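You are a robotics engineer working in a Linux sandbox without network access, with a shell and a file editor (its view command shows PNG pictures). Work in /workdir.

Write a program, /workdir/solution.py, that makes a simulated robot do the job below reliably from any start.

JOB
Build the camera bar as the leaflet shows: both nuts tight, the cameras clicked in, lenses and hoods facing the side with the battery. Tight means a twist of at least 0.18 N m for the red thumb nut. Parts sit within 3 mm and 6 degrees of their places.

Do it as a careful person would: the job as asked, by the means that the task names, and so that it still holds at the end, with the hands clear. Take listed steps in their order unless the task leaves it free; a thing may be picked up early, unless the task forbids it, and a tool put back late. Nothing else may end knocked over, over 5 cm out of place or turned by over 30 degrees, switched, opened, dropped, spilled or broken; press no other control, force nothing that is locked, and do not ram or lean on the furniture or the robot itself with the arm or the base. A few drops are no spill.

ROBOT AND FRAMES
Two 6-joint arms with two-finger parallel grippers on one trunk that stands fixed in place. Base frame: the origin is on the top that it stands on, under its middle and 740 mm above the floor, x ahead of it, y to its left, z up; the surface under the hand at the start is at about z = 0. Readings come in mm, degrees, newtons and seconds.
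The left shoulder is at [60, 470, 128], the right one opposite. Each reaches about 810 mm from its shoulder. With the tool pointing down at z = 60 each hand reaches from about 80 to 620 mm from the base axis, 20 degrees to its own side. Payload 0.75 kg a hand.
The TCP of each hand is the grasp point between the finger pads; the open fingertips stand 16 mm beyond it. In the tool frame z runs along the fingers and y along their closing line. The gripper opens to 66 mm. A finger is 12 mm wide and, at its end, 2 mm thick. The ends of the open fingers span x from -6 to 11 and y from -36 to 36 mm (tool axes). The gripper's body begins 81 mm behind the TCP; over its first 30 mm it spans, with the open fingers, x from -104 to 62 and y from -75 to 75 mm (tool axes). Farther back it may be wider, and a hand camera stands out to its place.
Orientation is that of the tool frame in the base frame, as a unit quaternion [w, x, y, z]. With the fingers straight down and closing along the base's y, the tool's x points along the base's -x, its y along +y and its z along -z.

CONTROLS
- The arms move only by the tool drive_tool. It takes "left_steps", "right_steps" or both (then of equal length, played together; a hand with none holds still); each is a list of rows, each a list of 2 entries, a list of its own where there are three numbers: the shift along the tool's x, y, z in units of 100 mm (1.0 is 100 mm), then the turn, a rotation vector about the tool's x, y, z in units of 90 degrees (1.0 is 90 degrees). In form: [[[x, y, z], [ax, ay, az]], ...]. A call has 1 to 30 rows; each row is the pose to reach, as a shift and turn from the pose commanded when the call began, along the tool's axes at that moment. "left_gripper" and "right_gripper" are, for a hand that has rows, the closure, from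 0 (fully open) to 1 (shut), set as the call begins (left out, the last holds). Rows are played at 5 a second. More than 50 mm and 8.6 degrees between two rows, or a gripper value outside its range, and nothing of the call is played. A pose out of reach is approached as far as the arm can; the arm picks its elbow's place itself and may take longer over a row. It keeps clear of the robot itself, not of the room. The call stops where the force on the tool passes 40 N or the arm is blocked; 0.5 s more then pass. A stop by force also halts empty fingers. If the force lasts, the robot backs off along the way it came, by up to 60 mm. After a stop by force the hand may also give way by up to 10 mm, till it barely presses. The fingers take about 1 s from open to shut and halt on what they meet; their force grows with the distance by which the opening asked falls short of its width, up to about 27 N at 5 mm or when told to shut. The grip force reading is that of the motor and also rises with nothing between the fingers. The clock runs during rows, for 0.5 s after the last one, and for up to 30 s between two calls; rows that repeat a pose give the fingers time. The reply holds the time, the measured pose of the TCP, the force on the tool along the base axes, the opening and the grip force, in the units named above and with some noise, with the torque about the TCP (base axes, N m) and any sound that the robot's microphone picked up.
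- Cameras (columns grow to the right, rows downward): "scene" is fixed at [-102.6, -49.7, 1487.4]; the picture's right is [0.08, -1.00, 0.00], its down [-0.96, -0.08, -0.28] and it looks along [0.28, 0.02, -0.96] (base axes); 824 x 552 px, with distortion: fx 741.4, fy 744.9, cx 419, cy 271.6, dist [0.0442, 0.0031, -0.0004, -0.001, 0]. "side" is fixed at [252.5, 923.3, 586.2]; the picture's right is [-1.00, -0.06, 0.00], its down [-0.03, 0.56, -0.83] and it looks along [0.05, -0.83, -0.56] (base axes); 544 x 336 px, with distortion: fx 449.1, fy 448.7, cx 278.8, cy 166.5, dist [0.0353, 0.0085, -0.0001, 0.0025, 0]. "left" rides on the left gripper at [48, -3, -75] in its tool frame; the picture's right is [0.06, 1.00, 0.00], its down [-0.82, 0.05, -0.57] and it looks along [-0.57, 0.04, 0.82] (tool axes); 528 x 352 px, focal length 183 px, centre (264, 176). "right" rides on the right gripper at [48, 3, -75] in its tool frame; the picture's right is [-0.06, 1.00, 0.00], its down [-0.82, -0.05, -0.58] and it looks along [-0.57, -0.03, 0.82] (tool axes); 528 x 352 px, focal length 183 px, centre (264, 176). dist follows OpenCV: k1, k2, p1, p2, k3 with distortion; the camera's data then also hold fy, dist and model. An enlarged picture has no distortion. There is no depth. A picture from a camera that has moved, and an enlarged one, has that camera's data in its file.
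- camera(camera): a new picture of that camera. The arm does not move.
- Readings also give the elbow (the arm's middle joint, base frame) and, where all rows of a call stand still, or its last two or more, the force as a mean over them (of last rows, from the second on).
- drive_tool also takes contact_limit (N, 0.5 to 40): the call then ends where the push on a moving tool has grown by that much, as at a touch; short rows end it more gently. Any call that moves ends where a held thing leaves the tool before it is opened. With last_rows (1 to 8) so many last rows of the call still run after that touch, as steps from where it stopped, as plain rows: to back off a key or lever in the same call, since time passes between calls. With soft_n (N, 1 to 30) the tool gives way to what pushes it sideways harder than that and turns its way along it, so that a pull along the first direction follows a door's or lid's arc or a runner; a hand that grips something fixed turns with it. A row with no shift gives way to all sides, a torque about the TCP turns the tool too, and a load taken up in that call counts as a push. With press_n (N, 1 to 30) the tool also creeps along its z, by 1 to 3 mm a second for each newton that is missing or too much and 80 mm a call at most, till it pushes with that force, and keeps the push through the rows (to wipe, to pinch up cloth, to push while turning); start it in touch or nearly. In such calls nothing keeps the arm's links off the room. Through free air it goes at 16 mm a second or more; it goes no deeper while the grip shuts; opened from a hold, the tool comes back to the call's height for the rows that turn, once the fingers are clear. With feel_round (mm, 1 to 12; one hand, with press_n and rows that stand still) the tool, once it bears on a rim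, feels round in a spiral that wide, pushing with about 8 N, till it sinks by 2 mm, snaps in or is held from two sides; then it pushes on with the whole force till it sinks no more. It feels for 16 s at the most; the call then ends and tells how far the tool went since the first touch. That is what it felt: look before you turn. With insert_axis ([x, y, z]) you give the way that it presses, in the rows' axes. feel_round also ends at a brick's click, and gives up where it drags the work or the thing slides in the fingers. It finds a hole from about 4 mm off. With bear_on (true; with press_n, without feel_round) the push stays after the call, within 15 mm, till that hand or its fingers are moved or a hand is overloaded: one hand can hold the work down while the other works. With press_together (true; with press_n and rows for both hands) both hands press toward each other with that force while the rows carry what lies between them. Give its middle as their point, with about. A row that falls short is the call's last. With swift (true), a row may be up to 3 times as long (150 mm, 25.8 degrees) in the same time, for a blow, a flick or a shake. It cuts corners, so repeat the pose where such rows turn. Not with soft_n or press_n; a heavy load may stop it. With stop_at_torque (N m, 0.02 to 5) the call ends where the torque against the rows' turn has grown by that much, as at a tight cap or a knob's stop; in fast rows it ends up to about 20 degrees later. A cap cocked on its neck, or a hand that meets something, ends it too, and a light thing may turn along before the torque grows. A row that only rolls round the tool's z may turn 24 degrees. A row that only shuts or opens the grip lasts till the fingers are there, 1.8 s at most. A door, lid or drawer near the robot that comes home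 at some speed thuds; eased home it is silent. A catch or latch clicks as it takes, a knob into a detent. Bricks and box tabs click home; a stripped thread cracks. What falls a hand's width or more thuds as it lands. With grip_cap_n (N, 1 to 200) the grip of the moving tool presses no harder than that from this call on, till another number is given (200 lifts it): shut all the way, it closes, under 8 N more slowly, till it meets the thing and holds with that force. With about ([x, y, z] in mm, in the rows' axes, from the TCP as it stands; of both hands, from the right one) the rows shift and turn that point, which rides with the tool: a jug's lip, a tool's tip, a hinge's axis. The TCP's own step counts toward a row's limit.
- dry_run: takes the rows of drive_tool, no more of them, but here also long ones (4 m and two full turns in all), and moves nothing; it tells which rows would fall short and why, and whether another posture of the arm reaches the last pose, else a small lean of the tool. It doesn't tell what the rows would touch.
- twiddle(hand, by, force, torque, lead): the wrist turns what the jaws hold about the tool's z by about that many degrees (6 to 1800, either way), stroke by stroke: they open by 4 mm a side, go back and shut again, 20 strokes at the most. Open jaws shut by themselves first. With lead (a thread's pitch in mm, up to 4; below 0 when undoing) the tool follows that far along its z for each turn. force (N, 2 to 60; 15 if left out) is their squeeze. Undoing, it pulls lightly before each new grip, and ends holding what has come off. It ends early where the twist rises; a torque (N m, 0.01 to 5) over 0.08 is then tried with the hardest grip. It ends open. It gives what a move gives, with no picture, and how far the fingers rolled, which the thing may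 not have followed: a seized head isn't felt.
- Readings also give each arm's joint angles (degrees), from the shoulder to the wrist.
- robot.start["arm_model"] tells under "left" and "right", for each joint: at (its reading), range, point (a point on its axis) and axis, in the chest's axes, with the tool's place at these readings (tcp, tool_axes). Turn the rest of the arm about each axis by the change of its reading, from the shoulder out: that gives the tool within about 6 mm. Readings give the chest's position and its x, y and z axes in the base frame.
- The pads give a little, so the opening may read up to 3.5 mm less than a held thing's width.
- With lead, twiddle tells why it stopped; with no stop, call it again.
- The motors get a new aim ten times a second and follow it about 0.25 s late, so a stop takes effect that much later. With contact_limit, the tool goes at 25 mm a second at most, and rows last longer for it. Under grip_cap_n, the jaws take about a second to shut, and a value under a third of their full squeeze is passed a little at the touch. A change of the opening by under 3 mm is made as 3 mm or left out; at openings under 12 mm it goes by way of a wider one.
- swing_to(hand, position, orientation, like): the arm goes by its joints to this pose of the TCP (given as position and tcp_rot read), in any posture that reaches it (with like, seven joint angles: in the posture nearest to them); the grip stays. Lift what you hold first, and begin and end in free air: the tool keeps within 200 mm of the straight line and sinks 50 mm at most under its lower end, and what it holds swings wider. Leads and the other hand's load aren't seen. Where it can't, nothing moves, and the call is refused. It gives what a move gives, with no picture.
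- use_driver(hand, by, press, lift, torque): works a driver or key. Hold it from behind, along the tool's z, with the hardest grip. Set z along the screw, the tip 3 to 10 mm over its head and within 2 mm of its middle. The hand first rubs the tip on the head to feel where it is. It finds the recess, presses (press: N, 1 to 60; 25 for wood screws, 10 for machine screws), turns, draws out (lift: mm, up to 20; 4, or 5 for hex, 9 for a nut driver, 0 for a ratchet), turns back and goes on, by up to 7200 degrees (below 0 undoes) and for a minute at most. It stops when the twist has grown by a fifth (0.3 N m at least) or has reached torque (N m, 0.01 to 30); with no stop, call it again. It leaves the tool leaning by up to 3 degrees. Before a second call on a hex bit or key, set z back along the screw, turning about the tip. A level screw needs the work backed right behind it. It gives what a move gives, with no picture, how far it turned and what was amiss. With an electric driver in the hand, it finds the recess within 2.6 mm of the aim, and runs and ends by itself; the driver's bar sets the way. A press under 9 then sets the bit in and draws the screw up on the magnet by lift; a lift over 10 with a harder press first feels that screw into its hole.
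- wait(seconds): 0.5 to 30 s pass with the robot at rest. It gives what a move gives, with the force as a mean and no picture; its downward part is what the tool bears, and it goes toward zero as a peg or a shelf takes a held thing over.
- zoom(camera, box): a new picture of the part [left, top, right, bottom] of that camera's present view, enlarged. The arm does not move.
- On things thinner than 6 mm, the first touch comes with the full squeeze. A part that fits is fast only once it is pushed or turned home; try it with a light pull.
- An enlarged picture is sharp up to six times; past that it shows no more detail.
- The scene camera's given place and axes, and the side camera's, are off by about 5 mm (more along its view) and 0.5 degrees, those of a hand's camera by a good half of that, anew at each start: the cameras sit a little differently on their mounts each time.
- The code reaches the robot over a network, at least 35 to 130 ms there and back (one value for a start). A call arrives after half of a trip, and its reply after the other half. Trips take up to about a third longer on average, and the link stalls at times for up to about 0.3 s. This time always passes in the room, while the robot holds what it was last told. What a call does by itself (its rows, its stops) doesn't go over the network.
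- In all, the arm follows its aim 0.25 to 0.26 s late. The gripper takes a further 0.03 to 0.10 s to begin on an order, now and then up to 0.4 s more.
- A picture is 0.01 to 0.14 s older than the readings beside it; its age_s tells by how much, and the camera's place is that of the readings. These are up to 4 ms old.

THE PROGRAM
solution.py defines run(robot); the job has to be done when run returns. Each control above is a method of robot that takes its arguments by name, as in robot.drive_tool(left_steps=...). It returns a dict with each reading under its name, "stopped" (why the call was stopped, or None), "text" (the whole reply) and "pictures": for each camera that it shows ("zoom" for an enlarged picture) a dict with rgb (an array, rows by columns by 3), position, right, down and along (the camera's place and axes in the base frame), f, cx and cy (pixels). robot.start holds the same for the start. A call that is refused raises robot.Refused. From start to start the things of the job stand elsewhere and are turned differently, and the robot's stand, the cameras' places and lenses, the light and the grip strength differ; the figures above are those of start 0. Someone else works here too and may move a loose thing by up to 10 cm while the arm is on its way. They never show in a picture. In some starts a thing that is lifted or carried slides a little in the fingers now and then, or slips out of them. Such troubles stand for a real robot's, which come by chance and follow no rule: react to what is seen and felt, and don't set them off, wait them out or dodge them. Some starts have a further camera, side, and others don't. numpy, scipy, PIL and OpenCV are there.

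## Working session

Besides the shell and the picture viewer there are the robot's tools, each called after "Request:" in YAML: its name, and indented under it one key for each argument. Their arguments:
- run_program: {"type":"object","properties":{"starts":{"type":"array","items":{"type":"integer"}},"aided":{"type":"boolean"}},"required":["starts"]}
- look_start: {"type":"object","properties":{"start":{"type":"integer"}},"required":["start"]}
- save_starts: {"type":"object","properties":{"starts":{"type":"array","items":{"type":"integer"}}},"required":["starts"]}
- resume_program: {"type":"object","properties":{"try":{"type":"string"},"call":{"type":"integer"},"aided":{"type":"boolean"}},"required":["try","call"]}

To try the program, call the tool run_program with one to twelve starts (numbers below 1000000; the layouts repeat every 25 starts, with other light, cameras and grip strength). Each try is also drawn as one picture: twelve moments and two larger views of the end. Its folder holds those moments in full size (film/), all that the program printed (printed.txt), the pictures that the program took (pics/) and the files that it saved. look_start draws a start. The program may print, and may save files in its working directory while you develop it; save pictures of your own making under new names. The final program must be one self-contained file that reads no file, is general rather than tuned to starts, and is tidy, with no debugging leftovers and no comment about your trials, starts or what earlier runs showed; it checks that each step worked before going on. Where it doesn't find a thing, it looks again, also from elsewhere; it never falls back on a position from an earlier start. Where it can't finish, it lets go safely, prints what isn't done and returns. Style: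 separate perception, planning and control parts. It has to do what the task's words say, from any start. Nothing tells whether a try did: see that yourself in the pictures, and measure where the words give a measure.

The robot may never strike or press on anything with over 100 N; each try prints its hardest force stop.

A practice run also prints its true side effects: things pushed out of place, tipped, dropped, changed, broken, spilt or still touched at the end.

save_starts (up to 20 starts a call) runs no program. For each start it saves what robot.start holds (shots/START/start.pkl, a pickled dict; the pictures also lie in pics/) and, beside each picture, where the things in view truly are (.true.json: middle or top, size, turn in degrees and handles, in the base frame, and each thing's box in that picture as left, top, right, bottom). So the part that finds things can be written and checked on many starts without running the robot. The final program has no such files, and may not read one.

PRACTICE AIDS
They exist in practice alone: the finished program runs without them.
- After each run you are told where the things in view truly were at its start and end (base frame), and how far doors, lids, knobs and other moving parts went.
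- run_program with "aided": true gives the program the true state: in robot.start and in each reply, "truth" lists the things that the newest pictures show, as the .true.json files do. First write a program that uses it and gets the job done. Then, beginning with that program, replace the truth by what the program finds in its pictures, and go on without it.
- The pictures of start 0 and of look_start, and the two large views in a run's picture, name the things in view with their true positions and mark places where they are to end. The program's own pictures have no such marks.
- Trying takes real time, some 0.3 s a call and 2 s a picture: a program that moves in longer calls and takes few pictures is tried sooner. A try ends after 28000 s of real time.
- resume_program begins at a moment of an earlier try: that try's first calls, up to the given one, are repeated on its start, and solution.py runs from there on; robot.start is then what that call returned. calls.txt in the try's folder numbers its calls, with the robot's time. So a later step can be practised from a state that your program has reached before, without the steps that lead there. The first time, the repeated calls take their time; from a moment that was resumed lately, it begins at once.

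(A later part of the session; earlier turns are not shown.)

View /workdir/pics/v.png

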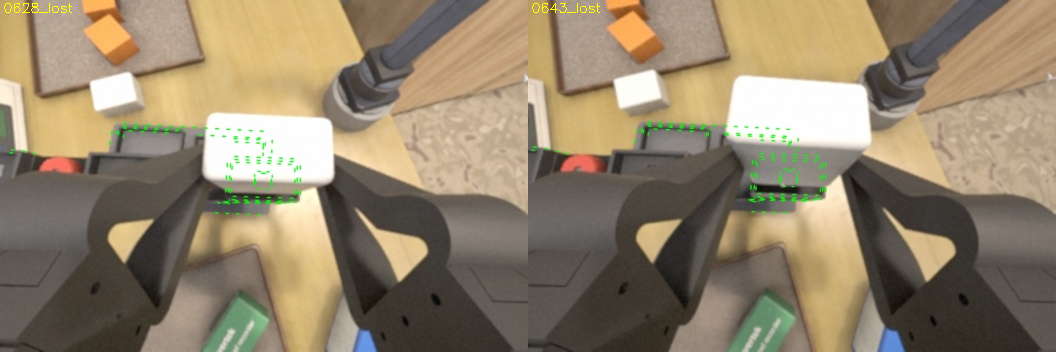

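```bash
cd /workdir; wc -l src/*.py; cat src/a_geometry.py src/b_parts.py
```

```text
   363 src/a_geometry.py
   212 src/b_parts.py
   311 src/c_vision.py
    74 src/d_calibration.py
   169 src/e_survey.py
   129 src/f_world.py
   277 src/g_planner.py
    65 src/h_vantage.py
   202 src/k_arm.py
   119 src/l_eyes.py
   262 src/m_scout.py
   357 src/n_skills.py
    71 src/z_job.py
  2611 total
"""Builds the camera bar with two arms.

Lengths are in mm, angles in degrees unless a name says otherwise, poses are 4 x 4 matrices.
The file has five parts: geometry, perception, planning, control and the job itself.
"""
import contextlib
import copy
import itertools

import cv2
import numpy as np
from scipy.sparse.csgraph import dijkstra
from scipy.spatial import ConvexHull
from scipy.spatial.transform import Rotation

HANDS = ("left", "right")
X, Y, Z = np.eye(3)


class Failure(Exception):
    """A step that cannot be done."""


class Mishap(Exception):
    """Something that did not go as planned, and that a fresh look and another try may mend."""


# ======================================================================================
# GEOMETRY: poses
# ======================================================================================

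def unit(v):
    v = np.asarray(v, float)
    return v / np.maximum(np.linalg.norm(v, axis=-1, keepdims=True), 1e-12)


def shift(x=0.0, y=0.0, z=0.0):
    pose = np.eye(4)
    pose[:3, 3] = x, y, z
    return pose


def turn(axis, degrees):
    """A turn about the x (0), y (1) or z (2) axis."""
    c, s = np.cos(np.radians(degrees)), np.sin(np.radians(degrees))
    i, j = (axis + 1) % 3, (axis + 2) % 3
    pose = np.eye(4)
    pose[i, i], pose[i, j], pose[j, i], pose[j, j] = c, -s, s, c
    return pose


def frame(rotation, position):
    pose = np.zeros(np.shape(rotation)[:-2] + (4, 4))
    pose[..., :3, :3], pose[..., :3, 3], pose[..., 3, 3] = rotation, position, 1.0
    return pose


def inverse(pose):
    back = np.swapaxes(pose[..., :3, :3], -1, -2)
    return frame(back, -(back @ pose[..., :3, 3:])[..., 0])


def apply(pose, points):
    return np.asarray(points, float) @ pose[:3, :3].T + pose[:3, 3]


def rotation_vector(matrix):
    return np.degrees(Rotation.from_matrix(matrix[:3, :3]).as_rotvec())


def nudged(pose, twist):
    """The pose shifted by twist[:3] and turned about its origin by twist[3:], in its parent's axes."""
    spin = cv2.Rodrigues(np.radians(np.asarray(twist[3:], float)))[0]
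    return frame(spin @ pose[:3, :3], pose[:3, 3] + twist[:3])


def twist_between(a, b):
    """The twist for which nudged(a, twist) is b."""
    return np.r_[b[:3, 3] - a[:3, 3], rotation_vector(b[:3, :3] @ a[:3, :3].T)]


def gap_between(a, b):
    """Distance and angle between two poses."""
    twist = twist_between(a, b)
    return np.linalg.norm(twist[:3]), np.linalg.norm(twist[3:])


def doubt_in(pose, spreads):
    """The covariance of a twist with these spreads along and about the pose's own axes."""
    axes = np.kron(np.eye(2), pose[:3, :3])
    return axes @ np.diag(np.square(spreads)) @ axes.T


def yaw_of(pose):
    return np.degrees(np.arctan2(pose[1, 0], pose[0, 0]))


def tilt_between(a, b):
    """The angle between two directions."""
    return np.degrees(np.arccos(np.clip(unit(a) @ unit(b), -1.0, 1.0)))


# ======================================================================================
# GEOMETRY: shapes
# ======================================================================================

class Shape:
    """A rigid thing: convex solids, which hide and obstruct, and the edges that a picture shows.

    An edge runs from a to b between the faces with the outward normals n1 and n2. A rounded edge
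    is given by the axis of its rounding and the radius; one without normals is a rod.
    """

    def __init__(self):
        self.solids, self.corners, self._edges, self._table = [], [], [], None

    def solid(self, points):
        points = np.asarray(points, float)
        planes = ConvexHull(points).equations
        self.solids.append(planes[np.unique(planes.round(4), axis=0, return_index=True)[1]])
        self.corners.append(points)
        return self

    def edge(self, a, b, n1, n2, radius=0.0, weight=1.0):
        self._edges.append(np.r_[a, b, n1, n2, radius, weight])
        return self

    def block(self, low, high):
        return self.solid(list(itertools.product(*zip(low, high))))

    def outline(self, low, high, radius=0.0, corner=0.0, inward=False, top=1.0, sides=1.0, bottom=0.5):
        """The edges of a box, or of a box-shaped hole; corner is the radius of its upright edges."""
        low, high = np.array(low, float), np.array(high, float)
        sign = -1.0 if inward else 1.0
        corner = max(corner, radius)
        for axis in range(3):
            i, j = [k for k in range(3) if k != axis]
            for si, sj in itertools.product((-1, 1), repeat=2):
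                weight = sides if axis == 2 else top if sj > 0 else bottom
                if not weight:
                    continue
                rounding = corner if axis == 2 else radius
                a, b = low.copy(), high.copy()
                a[axis] += radius if axis == 2 else corner
                b[axis] -= radius if axis == 2 else corner
                a[i] = b[i] = (high[i] if si > 0 else low[i]) - sign * si * rounding
                a[j] = b[j] = (high[j] if sj > 0 else low[j]) - (sign if axis == 2 else 1) * sj * rounding
                n2 = np.eye(3)[j] * (sign * sj if axis == 2 else 1 if inward else sj)
                self.edge(a, b, np.eye(3)[i] * sign * si, n2, rounding, weight)
        return self

    def box(self, low, high, radius=0.0, corner=0.0, **weights):
        inset = 0.3 * np.array([max(corner, radius), max(corner, radius), radius])
        self.block(np.add(low, inset), np.subtract(high, inset))
        return self.outline(low, high, radius, corner, **weights)

    def fence(self, middle, inner, outer, z0, z1, radius=0.0, corner=0.0, bottom=0.5):
        """Four walls round an opening; inner and outer are their half sizes."""
        (x, y), (a, b), (c, d) = middle, inner, outer
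        c0, d0 = c - 0.3 * corner, d - 0.3 * corner
        for s in (-1, 1):
            self.block((x + s * a, y - d0, z0), (x + s * c0, y + d0, z1))
            self.block((x - c0, y + s * b, z0), (x + c0, y + s * d0, z1))
        self.outline((x - c, y - d, z0), (x + c, y + d, z1), radius, corner, bottom=bottom)
        return self.outline((x - a, y - b, z0), (x + a, y + b, z1), inward=True, sides=0, bottom=0.5)

    def ring(self, middle, radius, normal=Z, inward=False, weight=1.0, count=12):
        normal = np.asarray(normal, float)
        u = unit(np.cross(normal, X if abs(normal[0]) < 0.9 else Y))
        v = np.cross(normal, u)
        half = radius * np.pi / count * 0.8
        for angle in np.arange(count) * 2 * np.pi / count:
            out = np.cos(angle) * u + np.sin(angle) * v
            along, point = np.cross(normal, out) * half, middle + radius * out
            self.edge(point - along, point + along, -out if inward else out, normal, 0.0, weight)
        return self

    def rod(self, x, y, radius, z0, z1, weight=1.0):
        angles = np.arange(8) * np.pi / 4
        self.solid([(x + 0.97 * radius * np.cos(a), y + 0.97 * radius * np.sin(a), z)
                    for a in angles for z in (z0, z1)])
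        return self.edge((x, y, z0), (x, y, z1), (0, 0, 0), (0, 0, 0), radius, weight)

    def add(self, other, pose):
        """Takes in another shape at a pose."""
        self.solids += [planes @ inverse(pose) for planes in other.solids]
        self.corners += [apply(pose, points) for points in other.corners]
        for row in other.edges:
            self.edge(*apply(pose, row[:6].reshape(2, 3)), *row[6:12].reshape(2, 3) @ pose[:3, :3].T, *row[12:])
        return self

    @property
    def edges(self):
        if self._table is None:
            self._table = np.array(self._edges).reshape(-1, 14)
        return self._table

    @property
    def points(self):
        return np.vstack(self.corners)

    def hides(self, eye, points):
        """Which of the points cannot be seen from the eye; both are in the shape's frame."""
        hidden = np.zeros(len(points), bool)
        rays = points - eye
        for planes in self.solids:
            start = planes[:, :3] @ eye + planes[:, 3]
            slope = rays @ planes[:, :3].T
            slope[np.abs(slope) < 1e-9] = 1e-9
            reach = -start / slope
            enter = np.where(slope < 0, reach, 0.0).max(axis=1)
            leave = np.where(slope > 0, reach, 1.0).min(axis=1)
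            hidden |= np.maximum(enter, 0.0) < np.minimum(leave, 1.0)
        return hidden


class Boxes:
    """Oriented boxes that stand for a body in tests for collisions; the poses may have leading axes."""

    def __init__(self, poses, halves):
        self.poses, self.halves = poses, halves

    @classmethod
    def between(cls, *spans, margin=0.0):
        """Boxes from (low corner, high corner) pairs, grown by the margin."""
        spans = np.array(spans, float)
        return cls(np.array([shift(*middle) for middle in spans.mean(axis=1)]),
                   np.abs(spans[:, 1] - spans[:, 0]) / 2 + margin)

    @classmethod
    def join(cls, *groups):
        return cls(np.concatenate([g.poses for g in groups], axis=-3), np.concatenate([g.halves for g in groups]))

    def at(self, pose):
        return Boxes(pose[..., None, :, :] @ self.poses, self.halves)

    def __getitem__(self, which):
        return Boxes(self.poses[which], self.halves[which])

    def grown(self, margin):
        return Boxes(self.poses, self.halves + margin)

    def shape(self):
        shape, signs = Shape(), np.array(list(itertools.product((-1, 1), repeat=3)))
        for pose, half in zip(self.poses, self.halves):
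            shape.solid(apply(pose, signs * half))
        return shape

    def clearance(self, fixed, enough=30.0):
        """For each placing of these boxes, a lower bound of their distance from the fixed ones, up to enough."""
        poses = self.poses.reshape((-1,) + self.poses.shape[-3:])
        result = np.full(len(poses), enough)
        reach = np.einsum("nkij,kj->nki", np.abs(poses[..., :3, :3]), self.halves) + enough
        low, high = poses[..., :3, 3] - reach, poses[..., :3, 3] + reach
        for pose, half in zip(fixed.poses, fixed.halves):
            extent = np.abs(pose[:3, :3]) @ half
            n, k = np.nonzero(((low < pose[:3, 3] + extent) & (high > pose[:3, 3] - extent)).all(axis=-1))
            if len(n):
                np.minimum.at(result, n, self._apart(inverse(pose) @ poses[n, k], half, self.halves[k]))
        return result.reshape(self.poses.shape[:-3])

    @staticmethod
    def _apart(poses, a, b):
        """The widest gap along any separating axis between an unturned box a and boxes b at the poses."""
        r, t = poses[:, :3, :3], poses[:, :3, 3]
        size = np.abs(r)
        faces = np.maximum(np.abs(t) - a - np.einsum("nij,nj->ni", size, b),
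                           np.abs(np.einsum("nij,ni->nj", r, t)) - b - a @ size)
        i, j = [1, 2, 0], [2, 0, 1]
        edges = (np.abs(t[:, j, None] * r[:, i] - t[:, i, None] * r[:, j])
                 - a[i, None] * size[:, j] - a[j, None] * size[:, i]
                 - b[:, None, i] * size[:, :, j] - b[:, None, j] * size[:, :, i])
        edges = np.where(size < 0.999, edges / np.sqrt(np.maximum(1 - r ** 2, 1e-6)), -np.inf)
        return np.maximum(faces.max(axis=1), edges.max(axis=(1, 2)))


# ======================================================================================
# GEOMETRY: the arms
# ======================================================================================

class Kinematics:
    """One arm: waist, shoulder, elbow, forearm roll, wrist pitch and tool roll."""

    UPPER_ARM, FOREARM, HAND = np.array([59.55, 0.0, 300.0]), 300.0, 199.7
    LINK_TO_TOOL = np.array([[0.0, 0.0, 1.0], [0.0, 1.0, 0.0], [-1.0, 0.0, 0.0]])
    LOW = np.array([-150.0, -60.0, 22.0, -110.0, 8.0, -166.0])
    HIGH = np.array([150.0, 66.0, 160.0, 110.0, 119.0, 166.0])
    UPPER_BOXES = Boxes.between(((-35, -58, 70), (35, 58, 260)), ((-35, -58, 260), (90, 58, 335)))
    FORE_BOXES = Boxes.between(((-35, -58, -35), (110, 58, 35)), ((110, -42, -42), (335, 42, 42)))
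    BASE_BOXES = Boxes.join(*(Boxes.between(((-104, -43, 0), (104, 43, 24)), ((-66, -28, 0), (66, 28, 165)))
                              .at(turn(2, angle)) for angle in (0, 45, 90, 135)))

    def __init__(self, hand, start):
        model = start["arm_model"][hand]
        self.hand = hand
        self.shoulder = shift(*np.array(start["chest position"]).round() + model["point"][1])
        sense = np.sign(model["axis"][0][2])
        self.senses = np.array([sense, 1, 1, sense, 1, sense])

    def joints(self, reading):
        """The joint angles that agree best with the rounded readings of the joints and of the tool's pose."""
        rounded = np.array(reading[self.hand + "_joint angles"])[[0, 1, 3, 4, 5, 6]] * self.senses
        spin = Rotation.from_quat(np.roll(reading[self.hand + "_tcp_rot"], -1)).as_matrix()
        miss = twist_between(self.forward(rounded), frame(spin, reading[self.hand + "_position"]))
        jacobian, noise = self.jacobian(rounded), np.diag([0.09] * 3 + [0.04] * 3) / 0.03
        return rounded + jacobian.T @ np.linalg.solve(jacobian @ jacobian.T + noise ** 2, miss)

    def jacobian(self, q, point=(0, 0, 0)):
        """The twist at a point of the tool for a degree of each joint."""
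        here, *moved = self.forward(q + 0.01 * np.eye(7, 6, -1)) @ shift(*point)
        return np.array([twist_between(here, pose) for pose in moved]).T / 0.01

    @staticmethod
    def _spin(axis, degrees):
        c, s = np.cos(np.radians(degrees)), np.sin(np.radians(degrees))
        i, j = (axis + 1) % 3, (axis + 2) % 3
        matrix = np.zeros(np.shape(degrees) + (3, 3))
        matrix[..., axis, axis] = 1
        matrix[..., i, i], matrix[..., i, j], matrix[..., j, i], matrix[..., j, j] = c, -s, s, c
        return matrix

    def links(self, q):
        """The poses of the upper arm, the forearm and the tool, for any array of joint angles."""
        q = np.asarray(q, float)
        upper = self.shoulder[:3, :3] @ self._spin(2, q[..., 0]) @ self._spin(1, q[..., 1])
        fore = upper @ self._spin(1, q[..., 2] - 90)
        tool = fore @ self._spin(0, q[..., 3]) @ self._spin(1, q[..., 4]) @ self._spin(0, q[..., 5]) @ self.LINK_TO_TOOL
        elbow = self.shoulder[:3, 3] + upper @ self.UPPER_ARM
        tcp = elbow + fore[..., 0] * self.FOREARM + tool[..., 2] * self.HAND
        return frame(upper, self.shoulder[:3, 3]), frame(fore, elbow), frame(tool, tcp)

    def forward(self, q):
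        return self.links(q)[2]

    def body(self, q, in_hand):
        """The boxes of the arm, with those that ride on the tool."""
        upper, fore, tool = self.links(q)
        return Boxes.join(self.UPPER_BOXES.at(upper), self.FORE_BOXES.at(fore), in_hand.at(tool))

    def base(self):
        return self.BASE_BOXES.at(shift(*self.shoulder[:2, 3]))

    def solve(self, tool):
        """The joint angles for any array of tool poses; a pose beyond reach gives a stretched elbow."""
        tool = inverse(self.shoulder) @ tool
        wrist = tool[..., :3, 3] - tool[..., :3, 2] * self.HAND
        upper, fore = np.linalg.norm(self.UPPER_ARM), self.FOREARM
        crook = np.degrees(np.arctan2(self.UPPER_ARM[0], self.UPPER_ARM[2]))
        span = np.clip(np.linalg.norm(wrist, axis=-1), 20.0, upper + fore - 1e-6)
        rise = np.degrees(np.arctan2(wrist[..., 2], np.hypot(wrist[..., 0], wrist[..., 1])))
        waist = np.degrees(np.arctan2(wrist[..., 1], wrist[..., 0]))
        shoulder = 90 - rise - crook - np.degrees(np.arccos((upper ** 2 + span ** 2 - fore ** 2) / (2 * upper * span)))
        elbow = 180 + crook - np.degrees(np.arccos((upper ** 2 + fore ** 2 - span ** 2) / (2 * upper * fore)))
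        forearm = self._spin(2, waist) @ self._spin(1, shoulder + elbow - 90)
        m = np.swapaxes(forearm, -1, -2) @ tool[..., :3, :3] @ self.LINK_TO_TOOL.T
        hand = np.degrees([np.arctan2(m[..., 1, 0], -m[..., 2, 0]), np.arccos(np.clip(m[..., 0, 0], -1, 1)),
                           np.arctan2(m[..., 0, 1], m[..., 0, 2])])
        return np.stack([waist, shoulder, elbow, *hand], axis=-1)

    def room(self, q):
        """How many degrees the tightest joint has left; below zero where the pose is not to be used."""
        return np.minimum(q - self.LOW, self.HIGH - q).min(axis=-1)


# ======================================================================================
# GEOMETRY: the parts, with z up as they are built in, x along the rail and -y to the front
# ======================================================================================

def foot_shape():
    shape = Shape().box((-125, -66, 0), (125, 66, 14), radius=1.6, corner=8.4)
    for x in STUD_X:
        shape.fence((x, RAIL_Y), (10.6, 10.6), (15.3, 15.3), 14, 40, 0.5, 1.7)
    shape.fence((-60, -30), (50.9, 14.9), (53.55, 17.55), 14, 28, 0.1, 1.0)
    return shape.fence((60, -28), (45.9, 25.9), (48.55, 28.55), 14, 24, 0.1, 1.0)


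def upright_shape():
    shape = Shape().box((-10, -10, 0), (10, 10, 100), radius=0.3)
    return shape.rod(0, 0, 2.95, 100, 125.3).ring(np.array([0, 0, 126.0]), 2.3, count=8)


def rail_shape():
    shape = Shape().box((-134, -18, 0), (134, 18, 12), corner=4)
    for x in PEG_X:
        shape.box((x - 6.9, -6.9, 12), (x + 6.9, 6.9, 21), radius=0.3)
    for x in STUD_X:
        shape.ring(np.array([x, 0, 12.0]), 3.4, inward=True, count=8).ring(np.array([x, 0, 0.0]), 3.4, -Z, True, count=8)
    return shape


def nut_shape():
    shape = Shape().rod(0, 0, 12.9, 6, 14).rod(0, 0, 7.5, 0, 6, weight=0.5)
    shape.ring(15 * Z, 12.05, weight=0.6).ring(6 * Z, 12.85, -Z, weight=0.6).ring(0 * Z, 7.5, -Z, weight=0.5)
    return shape.ring(15 * Z, 3.2, inward=True, count=8, weight=2).ring(0 * Z, 3.2, -Z, True, count=8, weight=2)


def cradle_shape():
    shape = Shape().outline((-29.4, -17.4, 0), (29.4, 17.4, 20), radius=0.3, corner=2.2)
    for low, high in (((26.8, -16.8, 0), (28.8, 16.8, 20)), ((-28.8, 14.75, 0), (28.8, 16.8, 20)),
                      ((7.45, -16.8, 0), (28.8, 16.8, 11)), ((-28.8, 7.45, 0), (28.8, 16.8, 11))):
        shape.block(low, high).block(np.multiply(low, (-1, -1, 1)), np.multiply(high, (-1, -1, 1)))
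    shape.outline((-26.8, -14.75, 11), (26.8, 14.75, 20), inward=True, sides=0)
    shape.outline((-7.45, -7.45, 0), (7.45, 7.45, 11), inward=True, sides=0, bottom=0)
    for side in (X, -X, Y, -Y):
        along = np.cross(Z, side)
        shape.edge(7.45 * (side - along), 7.45 * (side + along), -side, -Z)
    return shape


def camera_shape(lenses=True):
    shape = Shape().box((-26, -14, 0), (26, 14, 62), radius=4.5, bottom=1.0)
    for x, z, radius in LENSES if lenses else ():
        shape.ring(np.array([x, -14.3, z]), radius - 1.0, -Y, inward=True, weight=1.5)
    return shape


def hood_shape():
    a, b, wall, roof = 29.4, 24.75, 2.5, 24.8
    shape = Shape().box((-a, -b, roof), (a, b, 27), bottom=0, sides=0).block((-a, b - wall, 0), (a, b, roof))
    shape.edge((wall - a, -b, roof), (a - wall, -b, roof), -Y, -Z).edge((-a, b, 0), (a, b, 0), Y, -Z)
    shape.edge((wall - a, b - wall, 0), (a - wall, b - wall, 0), -Y, -Z)
    for side in (-1, 1):
        outer, inner = side * a, side * (a - wall)
        shape.block((outer, -b, 0), (inner, b, roof))
        shape.edge((outer, -b, 0), (outer, b, 0), side * X, -Z).edge((inner, -b, 0), (inner, b - wall, 0), -side * X, -Z)
        shape.edge((outer, -b, 0), (outer, -b, 27), side * X, -Y).edge((outer, b, 0), (outer, b, 27), side * X, Y)
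        shape.edge((inner, -b, 0), (inner, -b, roof), -side * X, -Y)
    return shape


def tray_shape():
    shape = Shape().block((-138, -143, 0), (138, 143, TRAY_FLOOR - 1))
    return shape.fence((0, 0), (136, 141), (140, 145), TRAY_FLOOR, 14, radius=1.5, corner=6)


def leaflet_shape():
    lean = shift(z=6) @ turn(1, 30.5)
    shape = Shape().solid(apply(lean, list(itertools.product((0, 3), (-210, 210), (0, 297)))))
    for a, b, out in (((0, -210, 0), (0, 210, 0), -Z), ((0, -210, 297), (0, 210, 297), Z),
                      ((0, -210, 0), (0, -210, 297), -Y), ((0, 210, 0), (0, 210, 297), Y)):
        shape.edge(apply(lean, a), apply(lean, b), -lean[:3, 0], lean[:3, :3] @ out)
    return shape.block((20, -210, 0), (190, 210, 4))


def leaflet_boxes():
    sheet = Boxes.between(((-2, -214, 0), (30, 214, 299))).at(shift(z=6) @ turn(1, 30.5))
    return Boxes.join(sheet, Boxes.between(((40, -214, 0), (195, 214, 60)), ((100, -150, 0), (195, 150, 170))))


def finger_shape(opening):
    """Both fingers in the tool's frame, a little larger than they are, for what they hide."""
    shape = Shape()
    outline = [(-6.5, 17.5, -1.2, 3.5), (10, 17.5, -1.2, 3.5), (-22, -25, 2, 23), (22, -25, 2, 23),
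               (-32, -50, 4, 29), (31, -48, 4, 29), (-24, -72, 4, 29), (24, -72, 4, 29)]
    for side in (-1, 1):
        shape.solid([(x, side * (opening / 2 + y), z) for x, z, *faces in outline for y in faces])
    return shape


def gripper_boxes(opening):
    """The fingers, the bar that carries them, the motor, the cameras and the wrist in the tool's frame."""
    fingers = [((x0, side * (opening / 2 + inner), z0), (x1, side * (opening / 2 + outer), z1)) for side in (-1, 1)
               for x0, x1, inner, outer, z0, z1 in (
                   (-6, 9.5, 0, 4.5, 11, 16), (-8, 11, 0.5, 7, 6, 11), (-10, 12, 1, 10, 0, 6), (-14, 15, 1.5, 15, -10, 0),
                   (-18, 18, 2.5, 20, -20, -10), (-24, 24, 3.5, 26.5, -35, -20), (-30, 30, 5, 27, -62, -35),
                   (-22, 21, 5, 27, -71, -62))]
    return Boxes.between(*fingers, ((-22, -76, -96), (20, 76, -71)), ((-30, -54, -116), (26, 54, -80)),
                         ((-40, -38, -133), (28, 38, -85)), ((-113, -24, -141), (-38, 24, -94)),
                         ((20, -10, -92), (63, 10, -70)), ((-32, -32, -225), (32, 32, -133)))


RAIL_Y, STUD_X, PEG_X, TRAY_FLOOR = 36.0, (-56.0, 56.0), (-110.0, 0.0, 110.0), 4.0
LENSES = ((-7.0, 36.0, 10.0), (13.0, 44.0, 5.5), (13.0, 30.0, 5.5))
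HALF_TURN = [np.eye(4), turn(2, 180)]
QUARTER_TURNS = [turn(2, angle) for angle in (0, 90, 180, 270)]
LYING = {"up": np.eye(4), "front": turn(0, 90), "back": turn(0, -90), "over": turn(0, 180),
         "left": turn(1, -90), "right": turn(1, 90)}

# Redness, blueness, their spread, and by how much a thing of the colour is at least lighter than what is round it.
COLOURS = {"grey": (0.0, 0.0, 0.13, -9), "dark": (0.0, 0.02, 0.13, -9), "white": (0.0, 0.0, 0.11, 0.35),
           "metal": (0.0, 0.03, 0.11, 0.3), "cork": (0.1, -0.17, 0.13, -9), "orange": (0.52, -0.68, 0.24, -9),
           "red": (0.75, -0.1, 0.36, -9), "blue": (-0.52, 0.6, 0.36, -9), "green": (-0.48, -0.22, 0.27, -9)}


class Kind:
    """A kind of thing: its looks, the turns that leave it the same, how it can lie and the room it takes.

    rests names the ways to lie, the usual ones first; spans are its boxes' corners, if one box is too coarse.
    lookalikes are the turns that only its spots tell apart: (point, normal) pairs where it lacks its colour.
    """

    def __init__(self, name, shape, colour, count, symmetries, rests=("up",), spans=None, lookalikes=(), spots=(), usual=1):
        self.name, self.shape, self.colour, self.count, self.symmetries = name, shape, colour, count, symmetries
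        self.spots, self.usual = np.array(spots, float).reshape(-1, 2, 3), usual
        edges = shape.edges
        reach = edges[:, 12:13] * (1 - np.abs(unit(edges[:, 3:6] - edges[:, :3])))
        ends = np.vstack([edges[:, k:k + 3] + side * reach for k in (0, 3) for side in (-1, 1)] + [shape.points])
        self.low, self.high = ends.min(axis=0), ends.max(axis=0)
        self.middle, self.size = (self.low + self.high) / 2, self.high - self.low
        self.boxes = spans if isinstance(spans, Boxes) else Boxes.between(*(spans or [(self.low, self.high)]))
        self.rests = {name: shift(z=self.height(LYING[name]) / 2) @ LYING[name] @ shift(*-self.middle) for name in rests}
        self.lookalikes = [np.eye(4)] + [shift(*self.middle) @ turn(axis, 180) @ shift(*-self.middle) for axis in lookalikes]

    def height(self, pose):
        return np.abs(pose[2, :3]) @ self.size

    def resting(self, rest, x, y, z, yaw):
        """The pose of the thing lying on the level z with its middle over (x, y)."""
        return shift(x, y, z) @ turn(2, yaw) @ self.rests[rest]

    def levelled(self, pose, z):
        """The nearest pose at which the thing lies flat on the level z."""
        up = np.eye(3)[np.abs(pose[2, :3]).argmax()]
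        up = pose[:3, :3] @ up * np.sign(pose[2, :3] @ up)
        flat = frame(cv2.Rodrigues(unit(np.cross(up, Z)) * np.radians(tilt_between(up, Z)))[0] @ pose[:3, :3], 0.0)
        return shift(*apply(pose, self.middle)[:2], z + self.height(flat) / 2) @ flat @ shift(*-self.middle)

    def alike(self, pose, other):
        """Of the poses that look like this one, the nearest to the other."""
        return max((pose @ s for s in self.symmetries), key=lambda p: np.trace(p[:3, :3].T @ other[:3, :3]))


FOOT = Kind("foot", foot_shape(), "grey", 1, [np.eye(4)], spans=[
    ((-125, -66, 0), (125, 66, 14)), ((-113.6, -47.6, 14), (-6.4, -12.4, 28)), ((11.4, -56.6, 14), (108.6, 0.6, 24)),
    *(((x - 15.3, RAIL_Y - 15.3, 14), (x + 15.3, RAIL_Y + 15.3, 40)) for x in STUD_X)])
TRAY = Kind("tray", tray_shape(), "cork", 2, HALF_TURN, spans=[
    ((-140, -145, 0), (140, 145, TRAY_FLOOR)), *(((136 * s, -145, 0), (140 * s, 145, 15)) for s in (-1, 1)),
    *(((-140, 141 * s, 0), (140, 145 * s, 15)) for s in (-1, 1))])
LEAFLET = Kind("leaflet", leaflet_shape(), "paper", 1, [np.eye(4)], spans=leaflet_boxes())
HOLDER = Kind("holder", Shape().fence((0, 0), (11, 11), (15, 15), 0, 24), "cork", 2, QUARTER_TURNS)
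UPRIGHT = Kind("upright", upright_shape(), "metal", 2, QUARTER_TURNS, ["up", "front"],
               [((-10, -10, 0), (10, 10, 100)), ((-3, -3, 100), (3, 3, 126))])
RAIL = Kind("rail", rail_shape(), "dark", 1, HALF_TURN, ["up", "front", "over"],
            [((-134, -18, 0), (134, 18, 12)), *(((x - 7, -7, 12), (x + 7, 7, 21)) for x in PEG_X)])
NUT = Kind("nut", nut_shape(), "red", 2, [turn(2, angle) for angle in range(0, 360, 15)], ["up", "over", "front"],
           Boxes.join(*(Boxes.between(((-12.6, -5.3, 0), (12.6, 5.3, 15))).at(turn(2, a)) for a in (0, 45, 90, 135))))
CRADLE = Kind("cradle", cradle_shape(), "dark", 3, HALF_TURN, ["up", "over", "front", "left"])
CAMERA = Kind("camera", camera_shape(False), "white", 3, [np.eye(4)], ["front", "up", "left"], lookalikes=(0, 1, 2),
              spots=[((x, -14, z), -Y) for x, z, _ in LENSES], usual=3)
HOOD = Kind("hood", hood_shape(), "orange", 3, [np.eye(4)], ["up", "over", "back", "front", "left", "right"],
            lookalikes=(2,), spots=[((x, -24.75, 8), -Y) for x in (-12, 0, 12)])
BATTERY = Kind("battery", Shape().box((-50, -14, 0), (50, 14, 64), radius=4.8), "blue", 1, [np.eye(4)],
               ["up", "front", "back", "left"], lookalikes=(2,), spots=[((x, 14, 40), Y) for x in (-25, 0, 25)])
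RECORDER = Kind("recorder", Shape().box((-45, -25, 0), (45, 25, 28), radius=2.5), "green", 1, HALF_TURN,
                ["up", "front"])
PARTS = [RAIL, HOOD, BATTERY, RECORDER, NUT, CRADLE, CAMERA, UPRIGHT]


class Step:
    """One step of the leaflet: a kind of part, its place in the foot's frame and the steps whose parts carry it.

    depth is how far it goes down from where it first meets them, and proud how far it stays up till it is screwed
    or clicked home. entry is its pose in the place's frame when it is let go, and snug how far it is drawn to the
    front, against a wall, on its way down. lean is how far the hand may be from upright, and gate how far in front
    of the place it comes down and leaves again. thing is the part once it sits there, and fast tells that it is home.
    """

    def __init__(self, kind, place, depth, carriers=(), proud=0.0, entry=np.eye(4), snug=0.0, lean=50.0, gate=0.0):
        self.kind, self.place, self.depth, self.carriers = kind, place, depth, list(carriers)
        self.proud, self.entry, self.snug, self.lean, self.gate = proud, entry, snug, lean, gate
        self.thing, self.fast = None, False


def leaflet_steps():
    """The steps in their order. The finished bar is in the hand's way for the last two, which go in tipped forward."""
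    uprights = [Step(UPRIGHT, shift(x, RAIL_Y, 14), 26) for x in STUD_X]
    rail = Step(RAIL, shift(0, RAIL_Y, 114), 26, uprights)
    nuts = [Step(NUT, shift(x, RAIL_Y, 126), 14, [upright], proud=6, lean=16) for x, upright in zip(STUD_X, uprights)]
    cradles = [Step(CRADLE, shift(x, RAIL_Y, 126), 9, [rail]) for x in PEG_X]
    cameras = [Step(CAMERA, cradle.place @ shift(z=11), 9, [cradle], proud=2) for cradle in cradles]
    hoods = [Step(HOOD, camera.place @ shift(0, -7.6, 37.2), 25, [camera], snug=1) for camera in cameras]
    recorder = Step(RECORDER, shift(60, -28, 14), 10, entry=shift(y=-21.5) @ turn(0, 19) @ shift(y=25))
    battery = Step(BATTERY, shift(-60, -30, 14), 10, entry=shift(0, -11.5, 4) @ turn(0, 14) @ shift(y=14),
                   snug=2.5, lean=62, gate=30)
    return [*uprights, rail, *nuts, *cradles, *cameras, *hoods, recorder, battery]
```

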